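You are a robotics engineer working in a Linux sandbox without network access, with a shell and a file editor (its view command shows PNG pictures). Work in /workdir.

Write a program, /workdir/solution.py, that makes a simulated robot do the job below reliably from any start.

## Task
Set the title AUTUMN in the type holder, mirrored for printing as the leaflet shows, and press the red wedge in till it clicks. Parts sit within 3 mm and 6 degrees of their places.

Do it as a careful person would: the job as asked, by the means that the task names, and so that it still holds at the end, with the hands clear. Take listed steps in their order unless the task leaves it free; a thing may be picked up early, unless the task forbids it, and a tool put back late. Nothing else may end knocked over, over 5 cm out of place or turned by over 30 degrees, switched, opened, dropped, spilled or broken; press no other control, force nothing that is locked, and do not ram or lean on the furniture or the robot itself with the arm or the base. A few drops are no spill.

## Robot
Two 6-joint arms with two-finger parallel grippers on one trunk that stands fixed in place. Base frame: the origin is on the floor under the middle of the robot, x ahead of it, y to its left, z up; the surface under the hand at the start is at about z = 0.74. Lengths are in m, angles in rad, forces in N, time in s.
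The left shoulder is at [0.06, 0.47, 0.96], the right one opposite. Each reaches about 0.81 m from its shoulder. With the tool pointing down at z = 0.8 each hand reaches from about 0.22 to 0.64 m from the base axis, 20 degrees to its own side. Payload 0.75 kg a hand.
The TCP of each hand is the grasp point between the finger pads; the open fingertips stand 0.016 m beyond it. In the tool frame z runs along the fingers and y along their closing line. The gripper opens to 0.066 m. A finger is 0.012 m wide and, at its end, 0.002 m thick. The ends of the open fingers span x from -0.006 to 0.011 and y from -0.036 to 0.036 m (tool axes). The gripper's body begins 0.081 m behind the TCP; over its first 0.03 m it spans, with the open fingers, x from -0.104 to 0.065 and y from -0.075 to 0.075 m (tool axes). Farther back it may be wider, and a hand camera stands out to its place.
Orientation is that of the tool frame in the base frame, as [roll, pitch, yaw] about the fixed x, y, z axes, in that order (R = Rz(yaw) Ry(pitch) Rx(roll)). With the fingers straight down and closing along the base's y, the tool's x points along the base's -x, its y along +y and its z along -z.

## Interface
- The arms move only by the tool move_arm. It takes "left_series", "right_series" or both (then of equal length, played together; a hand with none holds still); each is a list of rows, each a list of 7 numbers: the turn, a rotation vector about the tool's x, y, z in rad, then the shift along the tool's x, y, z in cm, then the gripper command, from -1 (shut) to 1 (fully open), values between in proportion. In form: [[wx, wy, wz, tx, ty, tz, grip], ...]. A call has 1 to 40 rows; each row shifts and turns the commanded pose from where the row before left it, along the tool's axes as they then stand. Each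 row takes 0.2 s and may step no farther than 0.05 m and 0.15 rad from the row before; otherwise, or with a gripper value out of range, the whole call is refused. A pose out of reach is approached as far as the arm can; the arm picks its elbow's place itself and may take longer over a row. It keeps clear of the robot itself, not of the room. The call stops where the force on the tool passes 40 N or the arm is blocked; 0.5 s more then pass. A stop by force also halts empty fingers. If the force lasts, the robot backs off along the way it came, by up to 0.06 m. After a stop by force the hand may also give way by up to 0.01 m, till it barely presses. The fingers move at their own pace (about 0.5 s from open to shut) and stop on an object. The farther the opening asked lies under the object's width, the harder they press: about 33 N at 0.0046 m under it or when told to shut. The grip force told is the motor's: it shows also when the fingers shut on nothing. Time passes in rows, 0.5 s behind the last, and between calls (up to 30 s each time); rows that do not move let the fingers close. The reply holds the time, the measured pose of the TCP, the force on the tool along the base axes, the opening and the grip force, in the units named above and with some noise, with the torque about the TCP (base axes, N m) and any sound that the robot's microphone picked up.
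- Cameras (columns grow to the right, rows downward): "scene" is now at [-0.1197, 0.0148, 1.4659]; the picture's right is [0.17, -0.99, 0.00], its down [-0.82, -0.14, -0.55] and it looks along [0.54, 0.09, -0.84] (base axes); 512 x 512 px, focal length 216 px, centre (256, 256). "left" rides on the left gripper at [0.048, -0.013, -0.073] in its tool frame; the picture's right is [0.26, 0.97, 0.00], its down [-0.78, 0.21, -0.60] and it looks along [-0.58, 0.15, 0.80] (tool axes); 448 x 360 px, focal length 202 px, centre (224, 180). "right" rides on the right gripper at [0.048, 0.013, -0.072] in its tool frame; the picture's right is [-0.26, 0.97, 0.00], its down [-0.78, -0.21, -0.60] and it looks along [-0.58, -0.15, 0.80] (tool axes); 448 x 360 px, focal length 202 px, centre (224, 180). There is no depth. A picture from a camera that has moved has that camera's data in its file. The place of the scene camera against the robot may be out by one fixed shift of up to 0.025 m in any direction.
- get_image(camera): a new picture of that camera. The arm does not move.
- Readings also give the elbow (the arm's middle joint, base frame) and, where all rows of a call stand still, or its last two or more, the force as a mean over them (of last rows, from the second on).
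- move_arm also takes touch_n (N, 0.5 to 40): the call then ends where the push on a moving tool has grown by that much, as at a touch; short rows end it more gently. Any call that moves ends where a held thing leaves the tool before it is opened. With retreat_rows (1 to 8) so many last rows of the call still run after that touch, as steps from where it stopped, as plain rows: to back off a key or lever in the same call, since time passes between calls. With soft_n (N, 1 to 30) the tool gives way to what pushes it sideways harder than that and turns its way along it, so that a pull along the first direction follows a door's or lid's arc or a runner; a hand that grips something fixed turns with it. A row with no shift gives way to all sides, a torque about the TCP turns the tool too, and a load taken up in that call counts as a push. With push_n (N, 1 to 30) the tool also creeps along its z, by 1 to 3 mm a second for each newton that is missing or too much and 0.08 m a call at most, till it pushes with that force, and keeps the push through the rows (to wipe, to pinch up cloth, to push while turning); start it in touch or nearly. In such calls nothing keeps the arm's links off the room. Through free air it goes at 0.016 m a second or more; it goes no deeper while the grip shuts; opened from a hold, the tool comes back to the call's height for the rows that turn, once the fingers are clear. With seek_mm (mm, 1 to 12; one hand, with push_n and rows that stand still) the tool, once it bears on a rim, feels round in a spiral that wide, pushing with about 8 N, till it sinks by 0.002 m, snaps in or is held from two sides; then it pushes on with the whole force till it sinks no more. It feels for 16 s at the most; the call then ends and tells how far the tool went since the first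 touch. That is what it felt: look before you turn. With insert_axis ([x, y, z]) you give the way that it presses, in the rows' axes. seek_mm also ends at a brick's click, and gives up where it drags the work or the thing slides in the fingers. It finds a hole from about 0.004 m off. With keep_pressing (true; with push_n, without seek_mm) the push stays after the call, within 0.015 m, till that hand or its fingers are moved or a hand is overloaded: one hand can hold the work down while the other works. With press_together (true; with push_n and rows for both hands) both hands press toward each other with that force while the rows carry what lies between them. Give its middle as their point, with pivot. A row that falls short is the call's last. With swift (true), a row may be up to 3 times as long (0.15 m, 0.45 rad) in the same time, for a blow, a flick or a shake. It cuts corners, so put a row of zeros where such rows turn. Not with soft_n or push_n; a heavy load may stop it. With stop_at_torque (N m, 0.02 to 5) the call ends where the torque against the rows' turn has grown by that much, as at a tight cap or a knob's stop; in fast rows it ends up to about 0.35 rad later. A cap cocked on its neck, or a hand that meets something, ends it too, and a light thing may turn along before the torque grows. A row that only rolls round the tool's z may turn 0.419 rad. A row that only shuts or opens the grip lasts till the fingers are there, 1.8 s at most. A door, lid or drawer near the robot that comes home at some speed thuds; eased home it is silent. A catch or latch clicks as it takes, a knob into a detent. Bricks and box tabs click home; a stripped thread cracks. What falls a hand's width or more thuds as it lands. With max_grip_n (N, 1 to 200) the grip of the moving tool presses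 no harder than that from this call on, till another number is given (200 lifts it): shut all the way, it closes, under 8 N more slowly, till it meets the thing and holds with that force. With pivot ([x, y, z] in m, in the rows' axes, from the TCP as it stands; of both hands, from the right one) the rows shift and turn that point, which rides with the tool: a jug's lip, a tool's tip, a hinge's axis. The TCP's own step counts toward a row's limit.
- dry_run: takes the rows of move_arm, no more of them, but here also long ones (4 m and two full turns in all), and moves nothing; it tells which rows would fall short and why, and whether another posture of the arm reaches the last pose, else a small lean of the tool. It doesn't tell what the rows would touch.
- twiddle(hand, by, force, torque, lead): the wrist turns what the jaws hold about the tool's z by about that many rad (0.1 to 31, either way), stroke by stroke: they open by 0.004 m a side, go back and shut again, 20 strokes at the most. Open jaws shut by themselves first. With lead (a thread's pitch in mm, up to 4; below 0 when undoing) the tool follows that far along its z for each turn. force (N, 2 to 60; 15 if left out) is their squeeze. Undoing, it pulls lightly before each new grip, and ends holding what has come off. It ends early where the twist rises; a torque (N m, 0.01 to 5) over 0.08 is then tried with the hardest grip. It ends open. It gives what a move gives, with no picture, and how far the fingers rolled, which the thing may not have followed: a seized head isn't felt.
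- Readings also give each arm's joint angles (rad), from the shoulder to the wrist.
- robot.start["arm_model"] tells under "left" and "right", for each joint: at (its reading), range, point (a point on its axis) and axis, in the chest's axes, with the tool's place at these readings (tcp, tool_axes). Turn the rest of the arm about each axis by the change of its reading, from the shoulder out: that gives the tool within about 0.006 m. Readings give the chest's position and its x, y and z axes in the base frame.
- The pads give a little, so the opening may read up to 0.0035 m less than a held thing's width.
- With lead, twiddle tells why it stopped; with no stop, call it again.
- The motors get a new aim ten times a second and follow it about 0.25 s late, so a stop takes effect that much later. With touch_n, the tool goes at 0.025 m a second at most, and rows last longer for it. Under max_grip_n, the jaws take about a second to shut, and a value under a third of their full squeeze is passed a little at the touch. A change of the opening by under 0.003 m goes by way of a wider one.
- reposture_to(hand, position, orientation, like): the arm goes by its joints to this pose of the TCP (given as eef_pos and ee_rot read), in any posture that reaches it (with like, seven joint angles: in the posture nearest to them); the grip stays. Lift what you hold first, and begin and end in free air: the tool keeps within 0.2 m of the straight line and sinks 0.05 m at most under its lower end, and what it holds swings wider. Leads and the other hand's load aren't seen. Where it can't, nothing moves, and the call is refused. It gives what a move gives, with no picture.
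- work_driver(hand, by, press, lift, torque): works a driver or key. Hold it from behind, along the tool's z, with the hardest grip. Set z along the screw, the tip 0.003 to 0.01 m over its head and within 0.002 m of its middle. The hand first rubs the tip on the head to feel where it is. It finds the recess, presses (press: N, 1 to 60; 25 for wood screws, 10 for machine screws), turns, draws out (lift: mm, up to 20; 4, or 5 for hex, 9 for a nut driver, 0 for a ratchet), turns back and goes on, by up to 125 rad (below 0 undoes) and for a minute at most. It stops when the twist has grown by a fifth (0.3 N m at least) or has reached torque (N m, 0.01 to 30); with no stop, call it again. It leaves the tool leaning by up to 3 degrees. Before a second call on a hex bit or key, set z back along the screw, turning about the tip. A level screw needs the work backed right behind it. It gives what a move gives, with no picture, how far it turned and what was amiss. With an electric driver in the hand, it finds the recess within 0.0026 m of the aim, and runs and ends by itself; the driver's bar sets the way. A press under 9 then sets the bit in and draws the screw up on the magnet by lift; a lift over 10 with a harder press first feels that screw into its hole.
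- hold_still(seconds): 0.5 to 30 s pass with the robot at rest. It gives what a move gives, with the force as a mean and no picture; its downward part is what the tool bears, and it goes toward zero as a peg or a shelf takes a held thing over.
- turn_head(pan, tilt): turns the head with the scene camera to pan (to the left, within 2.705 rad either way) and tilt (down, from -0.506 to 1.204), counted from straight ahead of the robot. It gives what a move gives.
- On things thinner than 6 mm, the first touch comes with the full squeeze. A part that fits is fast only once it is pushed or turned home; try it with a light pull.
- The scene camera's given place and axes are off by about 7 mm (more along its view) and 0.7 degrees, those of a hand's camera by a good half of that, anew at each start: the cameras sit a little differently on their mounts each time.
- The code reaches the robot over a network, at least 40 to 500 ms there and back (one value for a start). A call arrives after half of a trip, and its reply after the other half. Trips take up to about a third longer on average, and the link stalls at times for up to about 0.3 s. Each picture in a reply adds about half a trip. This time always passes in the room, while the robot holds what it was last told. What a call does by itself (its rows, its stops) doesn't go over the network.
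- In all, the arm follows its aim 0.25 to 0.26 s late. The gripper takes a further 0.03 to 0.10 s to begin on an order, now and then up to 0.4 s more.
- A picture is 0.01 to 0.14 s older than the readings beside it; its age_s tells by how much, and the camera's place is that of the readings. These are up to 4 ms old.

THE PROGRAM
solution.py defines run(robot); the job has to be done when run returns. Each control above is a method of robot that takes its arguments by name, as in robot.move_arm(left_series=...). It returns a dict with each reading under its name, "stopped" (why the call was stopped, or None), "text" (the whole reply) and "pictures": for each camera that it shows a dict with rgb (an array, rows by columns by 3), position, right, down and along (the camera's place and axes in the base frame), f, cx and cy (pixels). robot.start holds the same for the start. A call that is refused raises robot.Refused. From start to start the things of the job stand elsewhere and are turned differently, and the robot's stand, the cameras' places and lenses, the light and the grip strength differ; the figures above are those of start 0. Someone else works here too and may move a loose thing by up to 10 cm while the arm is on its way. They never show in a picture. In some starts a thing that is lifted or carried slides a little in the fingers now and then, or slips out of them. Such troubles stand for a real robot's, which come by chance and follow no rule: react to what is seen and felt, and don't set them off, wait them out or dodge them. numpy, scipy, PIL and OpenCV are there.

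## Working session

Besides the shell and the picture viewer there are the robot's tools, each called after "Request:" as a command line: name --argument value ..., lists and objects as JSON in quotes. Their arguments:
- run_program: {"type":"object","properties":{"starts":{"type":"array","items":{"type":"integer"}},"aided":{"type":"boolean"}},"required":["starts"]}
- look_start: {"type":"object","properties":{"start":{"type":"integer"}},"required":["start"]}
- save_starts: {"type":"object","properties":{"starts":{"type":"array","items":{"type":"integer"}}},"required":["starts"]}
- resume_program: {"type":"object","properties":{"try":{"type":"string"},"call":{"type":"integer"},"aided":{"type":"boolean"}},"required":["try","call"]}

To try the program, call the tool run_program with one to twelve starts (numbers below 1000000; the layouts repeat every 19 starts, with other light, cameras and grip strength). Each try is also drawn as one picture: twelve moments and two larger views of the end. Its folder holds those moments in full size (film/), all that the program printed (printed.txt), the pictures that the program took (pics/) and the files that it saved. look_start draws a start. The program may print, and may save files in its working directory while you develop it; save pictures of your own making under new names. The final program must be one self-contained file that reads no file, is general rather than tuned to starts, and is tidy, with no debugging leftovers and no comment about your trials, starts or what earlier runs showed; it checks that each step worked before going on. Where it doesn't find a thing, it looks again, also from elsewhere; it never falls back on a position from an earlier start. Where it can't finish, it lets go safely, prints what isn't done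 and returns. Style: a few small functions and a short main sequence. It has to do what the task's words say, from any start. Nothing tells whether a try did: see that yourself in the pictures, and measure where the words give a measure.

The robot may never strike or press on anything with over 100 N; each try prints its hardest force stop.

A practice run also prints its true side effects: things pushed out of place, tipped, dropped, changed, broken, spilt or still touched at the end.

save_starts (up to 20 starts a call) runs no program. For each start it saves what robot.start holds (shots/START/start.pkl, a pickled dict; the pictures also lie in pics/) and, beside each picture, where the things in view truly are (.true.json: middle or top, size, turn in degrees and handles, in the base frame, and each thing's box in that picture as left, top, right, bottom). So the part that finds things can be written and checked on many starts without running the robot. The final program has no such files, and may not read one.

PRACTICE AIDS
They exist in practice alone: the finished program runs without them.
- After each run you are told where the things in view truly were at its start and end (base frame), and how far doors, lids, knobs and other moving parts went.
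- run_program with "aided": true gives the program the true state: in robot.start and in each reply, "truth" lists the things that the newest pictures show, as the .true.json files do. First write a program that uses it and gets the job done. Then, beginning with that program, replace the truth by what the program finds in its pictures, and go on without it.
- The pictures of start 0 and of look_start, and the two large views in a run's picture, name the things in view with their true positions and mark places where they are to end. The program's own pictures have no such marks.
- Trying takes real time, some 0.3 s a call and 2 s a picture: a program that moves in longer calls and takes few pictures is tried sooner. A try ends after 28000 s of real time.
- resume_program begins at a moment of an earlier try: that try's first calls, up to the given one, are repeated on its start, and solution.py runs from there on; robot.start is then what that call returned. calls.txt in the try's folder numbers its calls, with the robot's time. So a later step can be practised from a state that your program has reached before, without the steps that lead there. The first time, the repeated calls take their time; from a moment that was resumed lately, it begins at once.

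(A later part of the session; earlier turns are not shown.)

View /workdir/pics/a.png

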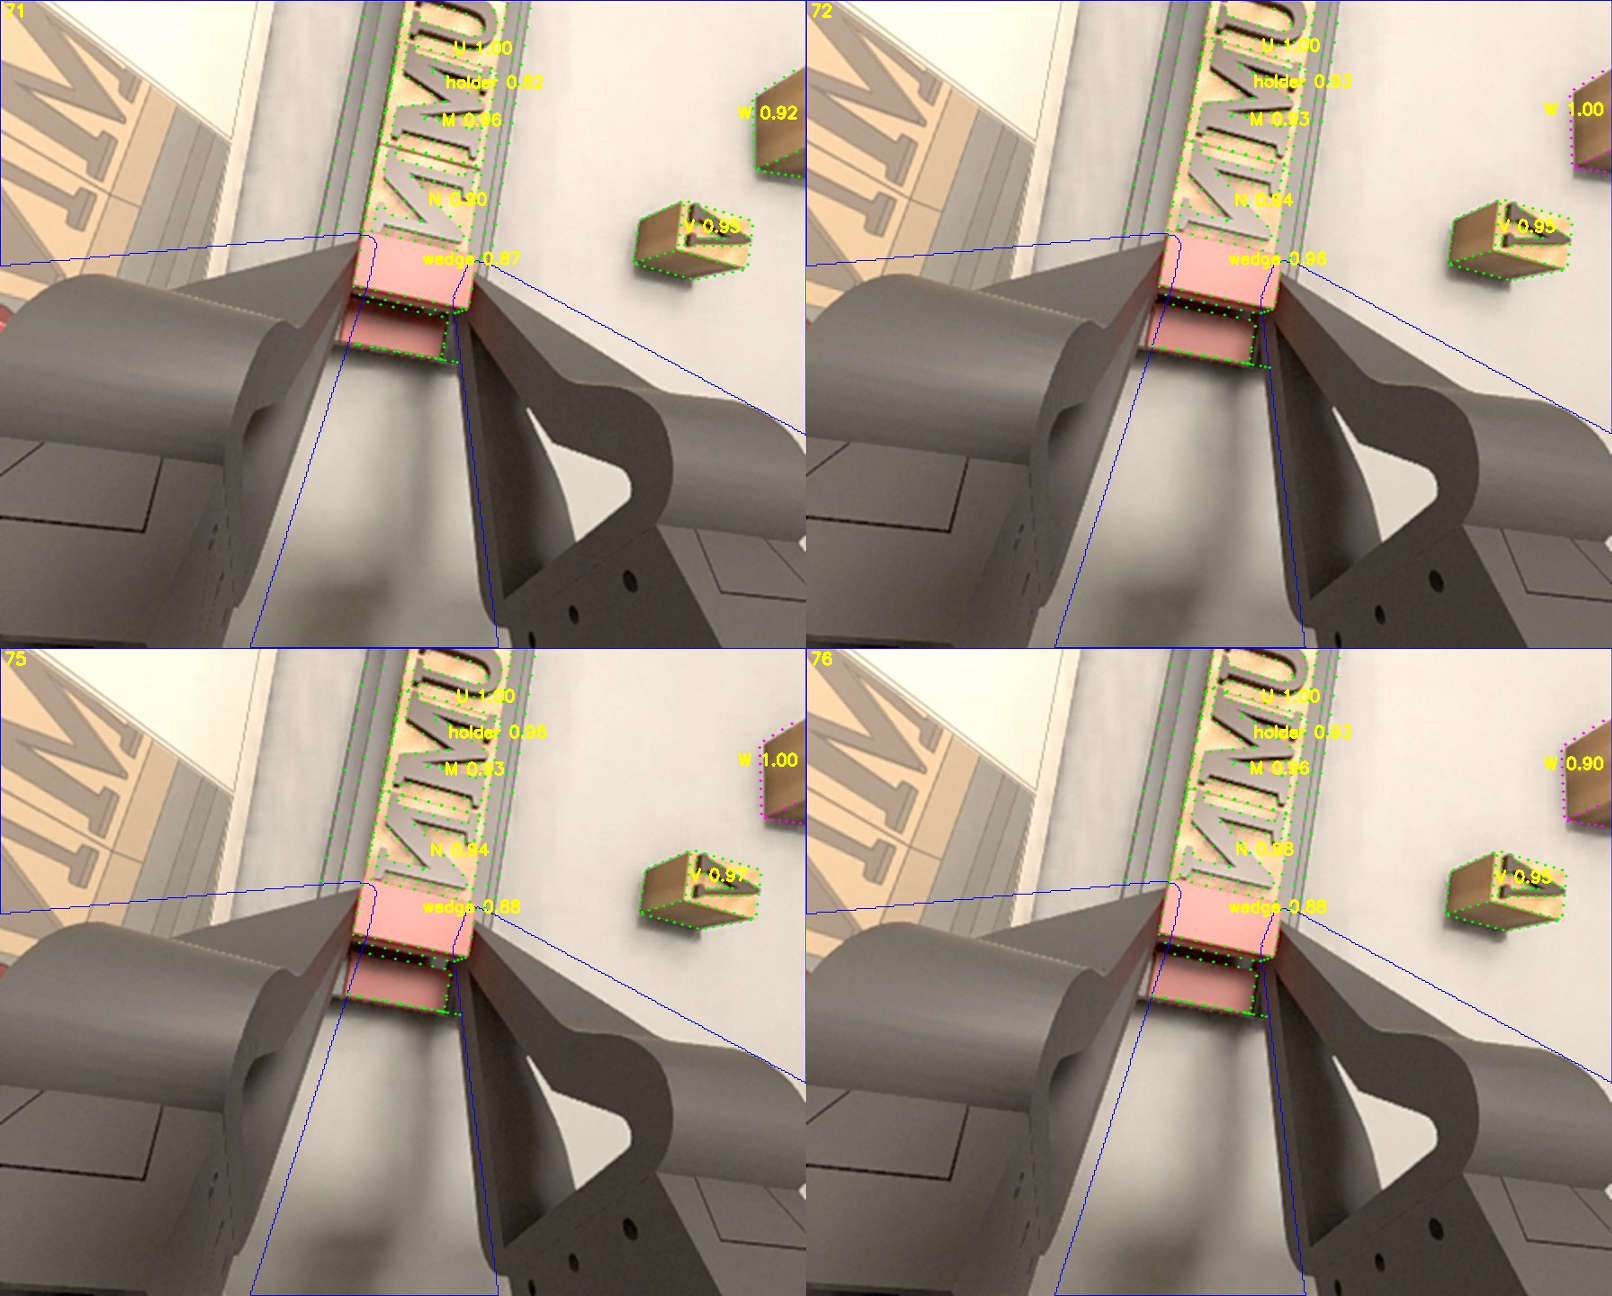

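```bash
cd /workdir; wc -l src/*.py; md5sum dev/final_v1.py solution.py; cat src/p9*.py
```

```text
   96 src/p1_geometry.py
   98 src/p2_shapes.py
  232 src/p3_vision.py
   87 src/p4_belief.py
  144 src/p5_arm.py
  278 src/p6_world.py
  104 src/p7_room.py
  142 src/p8_moves.py
  380 src/p9_work.py
 1561 total
8703e82afcae83d71666aa2ce11d7245  dev/final_v1.py
a6d4605d7ec5b5bd87a2fe26e0926b96  solution.py
# ---------------------------------------------------------------- grips and plans

ROW = [*TITLE, "wedge"]
SLOTS = np.array([STOP - sum(WIDTH[kind] + 0.25 for kind in ROW[:n + 1]) + WIDTH[ROW[n]] / 2 for n in range(len(TITLE))] + [7.5 - STOP]) * MM
TIPS, TIP_HEIGHT = [(-0.003, 0, 0.016), (0.007, 0, 0.016)], 0.0115
LEANS = (0, 10, -10, 20, -20, 25, -25, 30, -30, 35, -35, 40, -40)

# tool: the tool's pose in the part's frame. width: what the fingers close on.
Grip = namedtuple("Grip", "arm tool opening width")


def grips(world, kind, turns=(0, 180)):
    """The ways to hold a part by its upper half. Narrow parts are held off their middle, clear of their neighbour in the row."""
    for arm, turn, lean, play in itertools.product(world.arms, turns, LEANS, (16, 9)):
        tool, width = pointing((0, 0, 0), turn * DEG, lean * DEG), WIDTH[kind] if turn % 180 else DEPTH
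        tool[:3, 3] = -apply(tool, PAD)
        tool[0, 3] -= np.clip(12.5 - WIDTH[kind] / 2, 0, 4) * MM * (turn % 180 == 0)
        tool[2, 3] += TIP_HEIGHT - apply(tool, TIPS)[:, 2].min()
        yield Grip(arm, tool, (width + play) * MM, width * MM)


def stray_grips(world, kind):
    """The ways to hold a part from any side, also over an edge, as is needed to turn it over."""
    middle, size = SHAPES[kind].corners.mean(0), np.ptp(SHAPES[kind].corners, axis=0)
    for arm, turn, lean in itertools.product(world.arms, QUARTER_TURNS, (0, 22, 45, 68)):
        tool = turn @ pitch(lean * DEG)
        tool[:3, 3] = middle - 0.24 * size * tool[:3, 2] - apply(tool, PAD)
        width = abs(size @ tool[:3, 1])
        yield Grip(arm, tool, width + 0.012, width)


def ease(heights, grip, T, tips=True):
    """Up to 1 where a grip has reach and room to spare with the part at this pose; below 0 where it has none."""
    tool = T @ grip.tool
    reach = min(grip.arm.reserve(tool), grip.arm.reserve(up(HOVER) @ tool)) / 0.15
    return reach if reach < 0 else min(reach, clearance(heights, tool, hand_points(grip.opening, tips)) / 0.01, 1)


def merit(world, grip, *eases):
    """Ranks grips by their tightest spot. Better are upright and wide-open ones, a steep view, the hand at work, and untried ones."""
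    bonus = -0.5 * (1 + grip.tool[2, 2]) + 10 * (grip.opening - grip.width) + min(grip.tool[2, 0] + 0.17, 0) + 0.05 * (grip.arm is world.active)
    return min(eases) * np.exp(bonus) * 0.7 ** sum(np.abs(tool - grip.tool).max() < 0.2 for tool in grip.arm.tried)


def slot_pose(world, x, z=FLOOR * MM, y=0):
    return world.holder.pose() @ pose((x, y, z))


def setting_ease(world, heights, grip, index):
    """The ease of a grip at a slot; less where the fingers lean over the row."""
    fitting = abs(grip.tool[1, 1]) > 0.9 and apply(grip.tool, TIPS)[:, 2].min() > TIP_HEIGHT - 0.001
    return fitting * ease(heights, grip, slot_pose(world, SLOTS[index]), False) * (1 + 0.6 * min(grip.tool[0, 2], 0))


def setting_grips(world, index):
    """The grips with which a part can go into its slot, each with its ease there."""
    heights = world.heights()
    eases = [(setting_ease(world, heights, grip, index), grip) for grip in grips(world, ROW[index])]
    if max(value for value, _ in eases) <= 0:
        raise Setback(f"no hand reaches the place of the {ROW[index]}")
    return [(value, grip) for value, grip in eases if value > 0]


def free_spots(world, heights):
    """Places to put a part down, apart from each other; those first that both hands reach."""
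    spots, chosen = grid(np.arange(0.26, 0.52, 0.015), np.arange(-0.25, 0.25, 0.015), [TABLE]), []
    room = at(cv2.distanceTransform((heights == 0).astype(np.uint8), cv2.DIST_L2, 3), spots)
    free = at(world.table.roomy & world.table.extent, spots) & (room > 28)
    for n in np.argsort(norm(spots[:, :2] - (0.35, 0), axis=1) - 3 * MM * np.minimum(room, 48)):
        if free[n] and all(norm(spots[n] - spot) > 0.025 for spot in chosen):
            chosen.append(spots[n])
    return chosen[:20]


def relays(world, part, face, taking, onward):
    """Plans (merit, taking grip, pose) to lay a part on a free spot on one of its faces, where an onward grip can take it."""
    heights, lying = world.heights(but=part), up(-apply(face, part.shape.corners)[:, 2].min()) @ face
    taking, onward = (sorted(((value, grip) for value, grip in ways if value > 0 and (face @ grip.tool)[2, 2] < -0.6),
                             key=lambda way: -merit(world, way[1], way[0]))[:6] for ways in (taking, onward))
    for spot, turn in itertools.product(free_spots(world, heights) if taking else [], np.arange(0, 360, 30) * DEG):
        T = pose(spot) @ yaw(turn) @ lying
        after = max([merit(world, grip, value, ease(heights, grip, T)) for value, grip in onward] + [0.001])
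        effort = norm(gap(part.pose(), T) * (0.5, 0.5, 0.5, 0.01, 0.01, 0.01))
        for value, grip in taking:
            yield merit(world, grip, value, ease(heights, grip, T)) * after * np.exp(-effort), grip, T


def plan_relay(world, part, taking, setting):
    """The best way to stand a part where a setting grip can take it, or else to lay it where it can be stood up."""
    plans = [plan for plan in relays(world, part, FACES[0], taking, setting) if plan[0] > 0]
    if not plans:
        righting = [(1, grip) for grip in stray_grips(world, part.kind) if grip.tool[2, 2] < -0.6]
        plans = [plan for face in FACES[1:] for plan in relays(world, part, face, taking, righting) if plan[0] > 0]
    return max(plans, key=lambda plan: plan[0], default=(0, None, None))


def plan(world, kind, setting):
    """Chooses a part and a grip: one that can set it, or else one that can bring it to a better spot. Strays come first."""
    parts, plans = [part for part in world.loose(kind) if part.is_stray()] or world.loose(kind), []
    for part in parts:
        heights = world.heights(but=part)
        for flip in (np.eye(4), yaw(np.pi))[:1 + (kind == "wedge")]:
            plans += [(merit(world, grip, value, ease(heights, grip, part.pose() @ flip)), part, flip, grip) for value, grip in setting]
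    if max(plan[0] for plan in plans) < 0.5 * max(merit(world, grip, value) for value, grip in setting):
        for part in parts:
            heights, ways = world.heights(but=part), stray_grips(world, kind) if part.is_stray() else grips(world, kind, (0, 90, 180, 270))
            value, grip, _ = plan_relay(world, part, [(ease(heights, grip, part.pose()), grip) for grip in ways], setting)
            plans.append((value / 2, part, np.eye(4), grip))
    value, part, flip, grip = max(plans, key=lambda plan: plan[0])
    if value <= 0:
        raise Setback(f"no hand can take the {kind}")
    part.base = part.base @ flip
    return part, grip


# ---------------------------------------------------------------- handling

FINE, ROUGH = spread((1.5, 0.4, 1.2), (1, 1.5, 0.6)), spread(1.2, 1.5)


def pick(world, part, grip):
    """Looks at a part from just over it and again between the fingers, then takes it, unless it has proved to lie otherwise."""
    arm, kind, world.last_place = grip.arm, part.kind, part.pose()[:3, 3]
    arm.tried.append(grip.tool)
    travel(world, arm, up(HOVER) @ part.pose() @ grip.tool, grip.opening)
    for height in (HOVER, 0):
        expected = part.pose()
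        world.look(arm)
        if part not in world.parts or height and not part.seen:
            raise Setback(f"the {kind} isn't where it was")
        if (part.kind != kind or np.any(np.abs(gap(expected, part.pose())) > spread(10, 15))
                or height and ease(world.heights(but=part), grip, part.pose()) < 0):
            return lift(arm, HOVER - height)
        if height:
            arm.settle(up(0.02) @ part.pose(), inv(grip.tool), spread(2.5, 3))
        arm.settle(part.pose(), inv(grip.tool), ROUGH * (1.5 if height else 1))
    if np.any(np.abs(gap(part.pose(), arm.pose() @ inv(grip.tool))) > spread(5, 6)):
        raise Setback(f"the fingers don't get round the {kind}")
    arm.set_opening(0)
    if abs(arm.opening + 0.0015 - grip.width) > 0.004:
        arm.set_opening(grip.opening)
        raise Setback(f"the fingers didn't close on the {kind}")
    part.grip, part.steady, part.taken_from = grip, not part.is_stray(), part.pose()
    hold(arm, part, inv(arm.pose()) @ part.pose())


def watch(world, part, slide=1.0):
    """Measures how the held part sits in the fingers: it is steady if it shows there, neither turned nor slid aside."""
    world.belief.blur(part.own, IN_HAND * (1, 0.2, 1, 0.2, 1, 0.2) * slide)
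    world.look(part.parent)
    part.steady = part.seen and np.all(np.abs(gap(inv(part.grip.tool), part.local())) < spread((5, 5, 9), 15))


def carry(world, part, T):
    travel(world, part.parent, T @ inv(part.local()))
    watch(world, part)


def release(part, opening):
    """Opens the fingers and lifts them off the part."""
    arm = part.parent
    part.put(part.pose(), spread(1, 1))
    arm.set_opening(opening)
    lift(arm)


def put_down(world, part, setting=()):
    """Puts the held part on a free spot, from where one of the setting grips can take it; failing that, back where it was.
    If it wasn't held steadily, it has to be found anew."""
    arm, grip, steady = part.parent, part.grip._replace(tool=inv(part.local())), part.steady
    value, _, spot = plan_relay(world, part, [(1, grip)], setting)
    spot = spot if value else part.taken_from
    carry(world, part, up(HOVER + 0.004) @ spot)
    if value and ease(world.heights(), grip, spot) < 0:
        return
    level = part.local() @ inv(spot) @ pose(spot[:3, 3])
    arm.settle(up(0.007) @ pose(spot[:3, 3]), level, spread(3, 1.5))
    arm.settle(pose(spot[:3, 3]), level, spread((3, 3, 1), (1.5, 1.5, 3)), 3)
    release(part, grip.opening)
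    part.put(spot, LYING)
    if not steady:
        world.lose(part)


def check_entry(world, part):
    """Measures the held part against the holder, which has to show in this picture or the one before."""
    shown = world.holder_shows()
    world.belief.blur(world.holder.own, spread((0.3, 0.3, 0), (0, 0, 0.2)))
    watch(world, part, 0.3)
    if not part.steady or not (shown or world.holder_shows()):
        raise Setback(f"the {part.kind} and the holder don't both show where they should")


def enter(world, part, x):
    """Lowers the held part between the rails; where it lands on one, tries again a little to the side."""
    arm, side = part.parent, 0
    arm.settle(slot_pose(world, x, 0.042), part.local(), spread(2, 2))
    check_entry(world, part)
    for aside in (0, 0.4, 0.8, 0, -0.5, 1.2, -1):
        arm.settle(slot_pose(world, x, (RAIL_TOP + 4) * MM, side * aside * MM), part.local(), FINE * 1.5)
        check_entry(world, part)
        arm.settle(slot_pose(world, x, (RAIL_TOP + 2) * MM, side * aside * MM), part.local(), FINE)
        sag = arm.sag
        arm.settle(slot_pose(world, x, (RAIL_TOP - 4) * MM, side * aside * MM), part.local(), FINE * 1.5, 3)
        check_entry(world, part)
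        _, y, z = gap(world.holder.pose(), part.pose())[:3]
        if z < (RAIL_TOP - 2) * MM:
            return sag
        side = side or -np.sign(y)
    raise Setback(f"the {part.kind} doesn't go between the rails")


def row_end(world):
    """Where the row ends along the holder."""
    return min([STOP * MM] + [part.local()[0, 3] - WIDTH[part.kind] * MM / 2 for part in world.row()])


def set_part(world, part, index):
    """Brings the held part over the holder; from there puts it in clear of the row, slides it up to it and lets go."""
    arm, half, is_block = part.parent, WIDTH[part.kind] * MM / 2, part.kind != "wedge"
    x = max(row_end(world) - half - 0.007, (row_end(world) - STOP * MM) / 2)
    if norm(gap(slot_pose(world, x, 0.053), part.pose())[:3]) > 0.018:
        return carry(world, part, slot_pose(world, x, 0.053))
    sag = enter(world, part, x)
    x = SLOTS[index]
    arm.settle(slot_pose(world, x, (FLOOR + 2 - is_block) * MM), part.local(), spread((0.7, 1.2, 1.5), 1.5), 5)
    arm.relax(sag)
    x = gap(world.holder.pose(), part.pose())[0]
    release(part, 0.04)
    part.put(pose((x, 0, FLOOR * MM)), spread(1, 1), world.holder)
    world.row_checked = False


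def poke(world, start, end):
    """Moves the shut fingertips by steps from one point (x, z) of the holder to another, till it clicks or the force grows."""
    heights, way = world.heights(), np.subtract(end, start) / norm(np.subtract(end, start))
    ways = [grip._replace(tool=up(-TIP_HEIGHT) @ grip.tool, opening=0) for grip in grips(world, "wedge", (90, 270))]
    grip = max(ways, key=lambda grip: merit(world, grip, ease(heights, grip, slot_pose(world, *end), False)))
    arm, tip, latched = grip.arm, inv(grip.tool), world.latched()
    arm.tried.append(grip.tool)
    travel(world, arm, slot_pose(world, start[0], 0.06) @ grip.tool, 0.04)
    world.look(arm)
    if not world.holder_shows():
        raise Setback("the holder doesn't show where it should")
    arm.set_opening(0)
    arm.settle(slot_pose(world, start[0], 0.045), tip, ROUGH)
    arm.settle(slot_pose(world, *start), tip, ROUGH)
    sag = arm.sag
    for _ in range(16):
        left = (end - gap(world.holder.pose(), arm.pose() @ tip)[[0, 2]]) @ way
        if left > 0.5 * MM and arm.force[2] < 25 and world.latched() == latched:
            arm.settle(slot_pose(world, *(end - way * max(left - 0.003, 0))), tip, spread((0.4, 2, 0.4), 2), 1, 25)
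    arm.relax(sag)
    lift(arm)
    world.row_checked = False


def press_down(world, part):
    """Presses on a block's face, or on the wedge till it clicks. If that has been in vain, the last part is to come out again."""
    part.presses += 1
    if part.presses > 3 and part is world.row()[-1]:
        return part.put(part.pose(), spread(3, 4))
    x, top = (SLOTS[-1] - MM, WEDGE_HIGH - 4) if part.kind == "wedge" else (part.local()[0, 3], TYPE_HIGH)
    poke(world, (x, 0.045), (x, (FLOOR + top - 1) * MM))


def look_at_row(world):
    """Measures the row from above, from up to three places. Gives the parts that don't show."""
    unseen = world.row()
    world.belief.blur(world.holder.own, spread((1.5, 1.5, 0), (0, 0, 0.7)))
    for vary in range(3):
        for part in unseen:
            if part.kind == "wedge":
                part.put(pose((SLOTS[-1], 0, FLOOR * MM)), spread((1, 0.7, 1.5), 2), world.holder)
            else:
                part.put(part.local(), spread((2, 0.7, 1), 2) * (1 + vary), world.holder)
        if unseen and look_at(world, np.mean([part.pose()[:3, 3] for part in unseen], axis=0), vary):
            unseen = [part for part in unseen if not part.seen]
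    return unseen


def check_row(world):
    """Presses down what stands proud or doesn't show, and pushes up what has stayed behind."""
    unseen, row = look_at_row(world), world.row()
    for part in row[:len(TITLE) if world.latched() else None]:
        miss = gap(pose((0, 0, (FLOOR + (part.kind == "wedge")) * MM)), part.local())
        if part in unseen or miss[2] > 2.5 * MM or norm(miss[3:]) > 7 * DEG:
            return press_down(world, part)
    if 0 < len(row) <= len(TITLE):
        home = SLOTS[len(row) - 1] - WIDTH[row[-1].kind] * MM / 2
        if row_end(world) < home - 0.003:
            return poke(world, (row_end(world) - 0.01, 0.031), (home - 0.004, 0.031))
    world.row_checked = True


# ---------------------------------------------------------------- the job

def advance(world):
    """Does the next thing: checks the row, presses the wedge, or finds, takes, moves or sets the part for the first empty slot."""
    index, held = len(world.row()), world.held()
    if not held and not world.row_checked:
        return check_row(world)
    if index == len(ROW):
        return press_down(world, world.row()[-1])
    kind = ROW[index]
    if not held and len(world.loose(kind)) < ROW[index:].count(kind):
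        return search(world, kind)
    setting = setting_grips(world, index)
    if not held:
        return pick(world, *plan(world, kind, setting))
    if held[0].steady and setting_ease(world, world.heights(), held[0].grip, index) > 0.4 * max(value for value, _ in setting):
        return set_part(world, held[0], index)
    put_down(world, held[0], setting)


def recover(world):
    """Lifts the hand. A part that has left the fingers is forgotten, and one that is loose in them is put down."""
    world.row_checked = False
    for part in world.held():
        if part.parent.opening < part.grip.width - 0.006:
            world.lose(part)
    lift(world.active)
    for part in world.held():
        if not part.steady:
            put_down(world, part)


def is_done(world):
    return len(world.row()) == len(ROW) and world.latched() and world.row_checked


def work(world):
    """Goes on till the job is done or has long been stuck. After a setback it looks over the whole table anew."""
    furthest, stuck, fresh = 0, 0, False
    while not is_done(world) and stuck < 70:
        try:
            if not fresh:
                if world.setbacks:
                    recover(world)
                survey(world)
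                for part in world.held():
                    part.steady = False
            fresh = True
            advance(world)
        except TROUBLES as trouble:
            print(f"Setback: {trouble}.")
            fresh, world.setbacks, stuck = False, world.setbacks + 1, stuck + 4
        stuck += 1
        if len(world.row()) > furthest:
            furthest, stuck = len(world.row()), 0
            for arm in world.arms:
                arm.tried.clear()


def withdraw(world):
    """Puts down what is still held and takes the hands clear."""
    for _ in range(4):
        with contextlib.suppress(*TROUBLES):
            for part in world.held():
                put_down(world, part)
            if not world.held():
                park(world, world.active)
                return


def report(world):
    missing = ROW[len(world.row()):]
    if is_done(world):
        print(f"{TITLE} is set and the wedge has clicked in.")
    elif missing:
        print(f"Not done: still to be set: {', '.join(missing)}; the wedge isn't pressed in.")
    else:
        print("Not done: " + ("the row doesn't show as seated." if world.latched() else "the wedge hasn't clicked in."))


def run(robot):
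    world = World(robot)
    work(world)
    withdraw(world)
    report(world)
```

```bash
cd /workdir; cat src/p1*.py src/p2*.py src/p4*.py src/p5*.py
```

```text
"""Sets the title AUTUMN, mirrored, in the type holder and presses the wedge in till it clicks.

It surveys the table, sets the blocks one by one from the brass stop on, checks the row after each,
and ends with the wedge; after a setback it surveys anew. The main sequence is at the end of the file.
The hand cameras measure every thing by its edges, and one Kalman filter keeps the things' poses
together with the errors of the arms' readings. Poses are 4 x 4 matrices, in metres and radians.
"""
import contextlib
import copy
import itertools
from collections import namedtuple

import cv2
import numpy as np
from numpy.linalg import inv, norm
from scipy.spatial.transform import Rotation

MM, DEG = 1e-3, np.pi / 180
TABLE = 0.74
TITLE = "AUTUMN"


# ---------------------------------------------------------------- geometry

def pose(shift=(0, 0, 0), turn=(0, 0, 0)):
    T = np.eye(4)
    T[:3, :3], T[:3, 3] = cv2.Rodrigues(np.array(turn, float))[0], shift
    return T


def up(height):
    return pose((0, 0, height))


def roll(angle):
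    return pose(turn=(angle, 0, 0))


def pitch(angle):
    return pose(turn=(0, angle, 0))


def yaw(angle):
    return pose(turn=(0, 0, angle))


def gap(A, B):
    """Shift and turn that lead from pose A to pose B, in A's axes."""
    D = inv(A) @ B
    return np.r_[D[:3, 3], cv2.Rodrigues(D[:3, :3])[0].ravel()]


def apply(T, points):
    return np.asarray(points) @ T[:3, :3].T + T[:3, 3]


def grid(*axes):
    return np.stack(np.meshgrid(*axes, indexing="ij"), -1).reshape(-1, len(axes)).astype(float)


def spread(mm, deg):
    """Standard deviations of a pose, from millimetres and degrees."""
    return np.r_[np.ones(3) * mm * MM, np.ones(3) * deg * DEG]


FACES = [np.eye(4), roll(np.pi / 2), pitch(np.pi / 2), roll(-np.pi / 2), pitch(-np.pi / 2)]    # upright, and on each side
QUARTER_TURNS = [pose(turn=turn) for turn in Rotation.create_group("O").as_rotvec()]


# ---------------------------------------------------------------- the arms' kinematics

SIGN = {"left": -1, "right": 1}
UPPER_ARM, FOREARM, HAND, CRANK = 0.30594, 0.3, 0.1998, 0.1974


def shoulder(side):
    return np.array([0.06, -0.47 * SIGN[side], 0.96])


def forward(side, q):
    s = SIGN[side]
    elbow = pose(shoulder(side), (0, 0, s * q[0])) @ pitch(q[1] + CRANK) @ pose((0, 0, UPPER_ARM), (0, q[2] - CRANK, 0))
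    return elbow @ pose((0, 0, FOREARM), (0, 0, s * q[3])) @ pitch(q[4]) @ pose((0, 0, HAND), (0, 0, s * q[5]))


def inverse(side, T):
    """Joint angles for a tool pose; the elbow comes out straight where the pose is too far."""
    s, wrist = SIGN[side], T[:3, 3] - HAND * T[:3, 2] - shoulder(side)
    bend = np.arccos(np.clip((wrist @ wrist - UPPER_ARM ** 2 - FOREARM ** 2) / (2 * UPPER_ARM * FOREARM), -1, 1))
    swing = np.arctan2(wrist[1], wrist[0])
    lift = np.arccos(wrist[2] / norm(wrist)) - np.arctan2(FOREARM * np.sin(bend), UPPER_ARM + FOREARM * np.cos(bend))
    W = (yaw(swing) @ pitch(lift + bend)).T @ T
    return np.array([s * swing, lift - CRANK, bend + CRANK, s * np.arctan2(W[1, 2], W[0, 2]),
                     np.arccos(np.clip(W[2, 2], -1, 1)), s * np.arctan2(W[2, 1], -W[2, 0])])


# ---------------------------------------------------------------- shapes (given in mm)

WIDTH = dict(A=25, U=23, T=21, M=31, N=27, W=35, V=19, wedge=14)
DEPTH, BODY, TYPE_HIGH, WEDGE_HIGH = 30, 21, 23, 19.5
LEDGE, FLOOR, RAIL_TOP, RAIL_IN, RAIL_OUT, STOP, END = 14, 15, 23.3, 15.9, 23.1, 83.7, 97
WEDGE_PROFILE = [-4.4, 0, 4.4, 0, 7, 6, 7, WEDGE_HIGH, -7, WEDGE_HIGH, -7, 6]
GLYPHS = dict(
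    A=[[-2, 12.6, 1.8, 12.6, 9.6, -10.5, 11.4, -10.7, 11.4, -12.5, 4.6, -12.5, 4.6, -10.7, 6.9, -10.3, 5, -4.2, -2.2, -4.2,
        -3.9, -10.3, -1.4, -10.7, -1.4, -12.5, -10.6, -12.5, -10.6, -10.7, -8.7, -10.2], [1.3, 7.2, -1.2, -1.9, 4.1, -1.9]],
    U=[[-10, 12.5, -3, 12.5, -3, 10.6, -5.2, 10.2, -5.2, -5, -3.8, -8, -1, -9.2, 2, -8, 3.3, -5, 3.3, 10.2, 0.6, 10.6, 0.6, 12.5,
        10.3, 12.5, 10.3, 10.6, 8.4, 10.2, 8.4, -5, 6.5, -9.7, 3.5, -11.9, 0, -12.5, -3.5, -11.7, -6, -9.3, -7.5, -5, -7.5, 10.2, -10, 10.6]],
    T=[[-9.2, 12.5, 9.2, 12.5, 9.2, 5.2, 7.4, 5.2, 6.6, 9.7, 2.4, 9.7, 2.4, -10.1, 5.3, -10.6, 5.3, -12.5, -5.3, -12.5, -5.3, -10.6,
        -2.4, -10.1, -2.4, 9.7, -6.6, 9.7, -7.4, 5.2, -9.2, 5.2]],
    M=[[-14.2, 12.5, -6, 12.5, 0.2, -2.5, 5.7, 12.5, 14, 12.5, 14, 10.6, 11.2, 10, 11.2, -10, 14, -10.6, 14, -12.5, 6, -12.5, 6, -10.6,
        8.8, -10, 8.8, 6, 2, -12.5, 0.3, -12.5, -6.4, 5.8, -6.4, -10, -3.5, -10.6, -3.5, -12.5, -14.2, -12.5, -14.2, -10.6, -11.7, -10,
        -11.7, 10, -14.2, 10.6]],
    N=[[-12, 12.5, -3.5, 12.5, -3.5, 10.6, -6.3, 10, -6.3, -1.7, 4.5, 12.5, 12.2, 12.5, 12.2, 10.6, 9.1, 10, 9.1, -10, 12.2, -10.6,
        12.2, -12.5, 3.7, -12.5, 3.7, -10.6, 6.4, -10, 6.3, 6.2, -6.3, -12.5, -8.9, -12.5, -8.9, 10, -12, 10.6]],
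    W=[[-16.1, 12.5, -8.4, 12.5, -8.4, 10.6, -11.2, 10, -7.9, -2, -2.9, 10.4, -0.6, 10.4, 4.7, -2, 8.8, 10, 6.2, 10.6, 6.2, 12.5,
        16.1, 12.5, 16.1, 10.6, 14.2, 10, 7.2, -12.5, 4.8, -12.5, -0.4, 1.8, -5.4, -12.5, -7.8, -12.5, -14, 10, -16.1, 10.6]],
    V=[[-8, 12.5, -3.4, 12.5, -3.4, 10.6, -4.5, 10, -1.2, -3, 2.5, 10, 1.2, 10.6, 1.2, 12.5, 8, 12.5, 8, 10.6, 6.8, 10, 0.9, -12.5,
        -0.9, -12.5, -6.7, 10, -8, 10.6]])

# Mixes of red, green and blue that are greater inside an outline than outside; GREY: either way.
WARM, RED, INK, DARK, GREY = (0.7, 0, -0.7), (0.4, -0.8, 0.4), (-0.7, 0, 0.7), (-0.08, -0.08, -0.08), (0, 0, 0)

# edges: per short piece its two ends, the normals of its two faces and its tint. solids: boxes that hide things.
Shape = namedtuple("Shape", "edges solids corners glyph")


def edge(a, b, normal, other_normal, tint, length=4):
    ends = np.linspace(a, b, int(np.ceil(norm(np.subtract(b, a)) / length)) + 1) * MM
    return [(p, q, normal, other_normal, tint) for p, q in zip(ends, ends[1:])]


def prism(outline, low, high, tint, length=4):
    """Edge pieces of an upright prism whose outline runs clockwise."""
    points, pieces = np.reshape(outline, (-1, 2)).astype(float), []
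    normals = [np.array([a[1] - b[1], b[0] - a[0], 0]) / norm(b - a) for a, b in zip(points, np.roll(points, -1, 0))]
    for i, (a, b) in enumerate(zip(points, np.roll(points, -1, 0))):
        if norm(b - a) > 2:
            pieces += edge([*a, high], [*b, high], normals[i], (0, 0, 1), tint, length)
            pieces += edge([*a, low], [*b, low], normals[i], (0, 0, -1), tint, length)
        if high - low > 5:
            pieces += edge([*a, low], [*a, high], normals[i], normals[i - 1], tint, length)
    return pieces


def box(x, y, z, tint, length=4):
    return prism([x[0], y[0], x[0], y[1], x[1], y[1], x[1], y[0]], *z, tint, length)


def block_shape(letter):
    body = ((-WIDTH[letter] / 2, WIDTH[letter] / 2), (-DEPTH / 2, DEPTH / 2), (0, BODY))
    edges = box(*body, WARM) + [piece for line in GLYPHS[letter] for piece in prism(line, BODY, TYPE_HIGH, INK)]
    glyph = [[np.c_[np.reshape(line, (-1, 2)), np.full(len(line) // 2, z)] * MM for line in GLYPHS[letter]] for z in (BODY, TYPE_HIGH)]
    return Shape(np.array(edges), np.array([body]) * MM, grid(*body) * MM, glyph)


def wedge_shape():
    profile = np.reshape(WEDGE_PROFILE, (-1, 2))[::-1]
    edges = np.array(prism(profile, -14.5, 14.5, RED))
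    edges[:, :4] = apply(roll(np.pi / 2), edges[:, :4])
    corners = np.array([(x, y, z) for x, z in profile for y in (-14.5, 14.5)])
    solids = [((-7, 7), (-14.5, 14.5), (6, WEDGE_HIGH)), ((-4.4, 4.4), (-14.5, 14.5), (0, 6))]
    return Shape(edges, np.array(solids) * MM, corners * MM, [])


def holder_shape():
    """A base, two rails, the brass stop and the red end."""
    parts = [((-END, END), (-29.6, 29.6), (0, LEDGE), GREY),
             ((-END, END), (RAIL_IN, RAIL_OUT), (LEDGE, RAIL_TOP), GREY), ((-END, END), (-RAIL_OUT, -RAIL_IN), (LEDGE, RAIL_TOP), GREY),
             ((STOP, END), (-RAIL_IN, RAIL_IN), (LEDGE, 26), WARM), ((-END, -STOP), (-RAIL_IN, RAIL_IN), (LEDGE, 22.4), RED)]
    edges = np.array([piece for part in parts for piece in box(*part, 8 if part[3] is GREY else 4)])
    off_table = edges[:, :2, 2].max(1) > 0
    return Shape(edges[off_table], np.array([part[:3] for part in parts]) * MM, grid((-END, END), (-30, 30), (0, 27)) * MM, [])


FINGER_BACK, FINGER_FRONT = ((-2.9, 0.1, 15), (-18.9, 4.5, -30)), ((7, 3.2, 15), (12.7, 14.3, -12))


def finger_points(points, opening, sign):
    """Points of one finger, given outward from its pad, in the tool's frame (mm)."""
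    return (np.array(points, float) + (0, opening / MM / 2, 0)) * (1, sign, 1)


def fingers_shape(opening):
    """The lines where the fingers stand out against the table, as the hand's camera sees them."""
    edges = []
    for s in (-1, 1):
        for line, outward in ((FINGER_BACK, (0, -s, 0)), (FINGER_FRONT, (0, 0.3 * s, 1)), (((-1.4, 0, 16), (5.5, 0, 16)), (0, -s, 1))):
            edges += edge(*finger_points(line, opening, s), outward, (0, 0, 0), DARK)
    return Shape(np.array(edges), [], None, [])


SHAPES = {**{letter: block_shape(letter) for letter in GLYPHS}, "wedge": wedge_shape(), "holder": holder_shape()}


# ---------------------------------------------------------------- what is known

class Belief:
    """A Kalman filter over small errors; each user owns some of its columns."""

    def __init__(self):
        self.x, self.P = np.zeros(0), np.zeros((0, 0))

    def add(self, sigma):
        cols = np.arange(len(sigma)) + len(self.x)
        self.x, self.P = np.pad(self.x, (0, len(sigma))), np.pad(self.P, (0, len(sigma)))
        self.blur(cols, sigma)
        return cols

    def blur(self, cols, sigma, keep=1.0):
        """Keeps that share of these errors and adds new doubt to them."""
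        self.x[cols] *= keep
        self.P[cols] *= keep
        self.P[:, cols] *= keep
        self.P[cols, cols] += np.square(sigma)

    def expect(self, predict, cols):
        """A predicted pose, its slope in the errors, and its covariance."""
        T, slope = predict(), np.zeros((6, len(self.x)))
        for col in cols:
            self.x[col] += 1e-3
            slope[:, col] = gap(T, predict()) / 1e-3
            self.x[col] -= 1e-3
        return T, slope, slope @ self.P @ slope.T

    def absorb(self, predict, cols, fit, sigma, gate=30):
        """Takes in a fitted pose, unless it is too far from the predicted one."""
        T, slope, doubt = self.expect(predict, cols)
        surprise = fit.rows @ gap(T, fit.pose) + fit.misses
        weight = inv(fit.rows @ (doubt + np.diag(sigma ** 2)) @ fit.rows.T + np.eye(6))
        if surprise @ weight @ surprise > gate:
            return False
        link = self.P @ (fit.rows @ slope).T
        self.x += link @ weight @ surprise
        self.P -= link @ weight @ link.T
        self.P = (self.P + self.P.T) / 2
        return True


ON_TABLE = spread((100, 100, 0.1), (0.1, 0.1, 30))


class Thing:
    """The holder or a part. It rides with its parent: an arm, the holder, or nothing."""

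    def __init__(self, belief, kind, T):
        self.belief, self.kind, self.own = belief, kind, belief.add(np.zeros(6))
        self.clarity, self.seen, self.presses = 0, False, 0
        self.grip, self.steady, self.taken_from = None, False, None
        self.put(T, ON_TABLE)

    @property
    def shape(self):
        return SHAPES[self.kind]

    @property
    def cols(self):
        return np.r_[self.own, self.parent.cols] if self.parent else self.own

    def put(self, T, sigma, parent=None):
        self.base, self.parent = T, parent
        self.belief.blur(self.own, sigma, keep=0)

    def local(self):
        error = self.belief.x[self.own]
        T = pose(turn=error[3:]) @ self.base
        T[:3, 3] = self.base[:3, 3] + error[:3]
        return T

    def pose(self):
        return self.parent.pose() @ self.local() if self.parent else self.local()

    def solids(self):
        """The corners of each of its boxes, the letter included."""
        letter = (TYPE_HIGH - BODY) * MM * bool(self.shape.glyph)
        return [apply(self.pose(), grid(x, y, z + (0, letter))) for x, y, z in self.shape.solids]

    def is_stray(self):
        """Whether it lies otherwise than upright on the table."""
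        return self.pose()[2, 2] < 0.98 or self.pose()[2, 3] > TABLE + 0.005


# ---------------------------------------------------------------- an arm

class Setback(Exception):
    """A step didn't work: look again and begin it anew."""


TROUBLES = (Setback, ValueError, IndexError, cv2.error)    # the last three come of a picture that makes no sense
WOBBLE = spread(0.7, 0.3)
ARM_ERRORS = np.r_[np.array([0.8, 0.6, 0.7, 2.8, 2.3, 2.3]) * DEG, spread(4, 0.1), spread(1.3, 0.3), WOBBLE]    # joints, base, tool
BACKLASH = np.array([4, 24, 7, 3, 3, 3]) / 1000
JOINT_RANGE = np.array([(-1.2, 2.4), (-1.5, 1.19), (0.35, 2.9), (-2.95, 2.95), (0.3, 2.1), (-2.95, 2.95)])


def camera_mount(side):
    s = SIGN[side]
    T = pose((0.0483, 0.013 * s, -0.0724))
    T[:3, :3] = Rotation.from_matrix([[-0.2558 * s, -0.776, -0.5767], [0.9667, -0.2053 * s, -0.1526 * s], [0, -0.5965, 0.8026]]).as_matrix()
    return T


class Arm:
    """q holds the motors' angles and aim their command. A joint sticks while aim - q lies within its backlash round sag."""

    def __init__(self, robot, side, belief, sounds):
        self.robot, self.side, self.belief, self.sounds = robot, side, belief, sounds
        self.cols = belief.add(ARM_ERRORS)
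        self.mount_cols = belief.add(spread((2.5, 2.5, 7), 0.4))
        self.nominal_mount, self.q, self.grip, self.parked, self.tried = camera_mount(side), None, 1.0, False, []
        self.read(robot.start)
        self.begin_anew()

    def begin_anew(self):
        """Takes the command to be where the arm stands, as it is at the start and after a stop."""
        self.aim, self.sag = self.q.copy(), np.zeros(6)

    def read(self, reply):
        """Takes the motors' angles, the opening, the force, the sounds and any touch of the arm's links from a reply."""
        T = pose(reply[self.side + "_eef_pos"], Rotation.from_euler("xyz", reply[self.side + "_ee_rot"]).as_rotvec())
        self.stand(inverse(self.side, T), reply[self.side + "_grip_width"])
        self.force = np.array(reply[self.side + "_wrist_force"])
        self.sounds += [line for line in reply.get("text", "").split("\n") if "heard" in line]
        self.leaning = "leant on" in reply.get("text", "")

    def stand(self, q, opening):
        """Takes on new angles. The farther they are from the old, the less the passing errors stay the same."""
        if self.q is not None:
            keep = np.exp(-norm(q - self.q) / 0.7)
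            self.belief.blur(self.cols[-6:], WOBBLE * np.sqrt(1 - keep ** 2) + spread(0.05, 0.02), keep)
        self.q, self.opening = q, opening

    def pose(self, q=None):
        """Where the tool truly is at these motor angles."""
        e = self.belief.x[self.cols]
        tool = forward(self.side, (self.q if q is None else q) + e[:6])
        return pose(e[6:9], e[9:12]) @ tool @ pose(e[12:15] + e[18:21], e[15:18] + e[21:24])

    def angles(self, T):
        """The motor angles that truly bring the tool to a pose."""
        e = self.belief.x[self.cols]
        return inverse(self.side, inv(pose(e[6:9], e[9:12])) @ T @ inv(pose(e[12:15] + e[18:21], e[15:18] + e[21:24]))) - e[:6]

    def reserve(self, T):
        """How far the joints stay from their limits at a pose; below zero it is out of reach."""
        q = self.angles(T)
        return min((q - JOINT_RANGE[:, 0]).min(), (JOINT_RANGE[:, 1] - q).min())

    def mount(self):
        e = self.belief.x[self.mount_cols]
        return self.nominal_mount @ pose(e[:3], e[3:])

    def camera(self, q=None):
        return self.pose(q) @ self.mount()

    def send(self, aims, pace=0.03):
        """Leads the command through these joint angles, at most `pace` metres a row, and eases into the last."""
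        rows, T = [], forward(self.side, self.aim)
        for aim in aims:
            if aim is not aims[-1] and np.abs(aim - self.aim).max() < 0.004:
                continue
            count = max(norm(gap(T, forward(self.side, aim))[:3]) / pace, np.abs(aim - self.aim).sum() / 0.14)
            shares = np.linspace(0, 1, int(count) + 2)[1:]
            if aim is aims[-1] and count > 0.3:
                shares = np.r_[shares[:-1], 1 - shares[0] * np.array([0.4, 0.1, 0])]
            for share in shares:
                change = gap(T, forward(self.side, self.aim + share * (aim - self.aim)))
                rows.append([*change[3:].tolist(), *(100 * change[:3]).tolist(), self.grip])
                T = T @ pose(change[:3], change[3:])
            self.aim = aim
        rows = rows or [[0] * 6 + [self.grip]]
        for first in range(0, len(rows), 40):
            try:
                reply = self.robot.move_arm(**{self.side + "_series": rows[first:first + 40]})
            except self.robot.Refused as refusal:
                raise Setback(f"a move was refused: {refusal}")
            self.read(reply)
            if reply["stopped"]:
                self.begin_anew()
                raise Setback(f"the {self.side} arm was stopped: {reply['stopped']}")

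    def take_up(self, aim, q, change):
        """How far the command must go before the joints begin on a change."""
        way = np.sign(change) * (np.abs(change) > 1e-4)
        return way * np.maximum(BACKLASH / 2 - way * (aim - q - self.sag), 0)

    def follow(self, path, pace=0.03):
        """Moves through these motor angles, taking up each joint's backlash as it turns round."""
        aims, stretch = [self.aim], np.zeros(6)
        for start, end in zip([self.q] + path, path):
            aims.append(aims[-1] + self.take_up(aims[-1], start, end - start))
            aims.append(aims[-1] + end - start)
            stretch = np.where(stretch * (end - start) < 0, 0, stretch) + end - start
        self.send(aims, pace)
        slid = np.sign(stretch) * (stretch + self.q - path[-1]) > 0.006
        self.sag = np.where(slid, self.aim - self.q - np.sign(stretch) * BACKLASH / 2, self.sag)

    def settle(self, target, point, tolerance, tries=6, force=12):
        """Creeps up on a pose of a point that rides with the tool, by the joints that promise most, unless it presses down too hard."""
        for _ in range(tries):
            T = self.pose() @ point
            miss = gap(T, target) / tolerance
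            if np.abs(miss).max() < 1 or self.force[2] > force and target[2, 3] < T[2, 3]:
                return
            slope = np.array([gap(T, self.pose(self.q + step) @ point) / tolerance for step in np.eye(6) * 1e-3]).T / 1e-3
            choices = []
            for joints in list(itertools.product((0, 1), repeat=6))[1:]:
                change = np.linalg.lstsq(slope * joints, miss, rcond=None)[0] * joints
                doubt = 0.08 * np.abs(self.take_up(self.aim, self.q, change)) + 0.03 * np.abs(change) + 0.001
                choices.append((np.square(slope @ change - miss).sum() + np.square(slope * joints * doubt).sum() / 2, change))
            before = self.aim
            self.follow([self.q + min(choices, key=lambda choice: choice[0])[1]], pace=0.008)
            if self.leaning:
                self.send([before])
                raise Setback(f"the {self.side} arm touches something")

    def relax(self, sag):
        """Stops pressing: brings the command back to where it lay with the hand in free air."""
        self.sag = sag
        self.send([self.q + sag], pace=0.008)

    def set_opening(self, opening):
        self.grip = float(np.clip(opening / 0.033 - 1, -1, 1))
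        self.send([])
```

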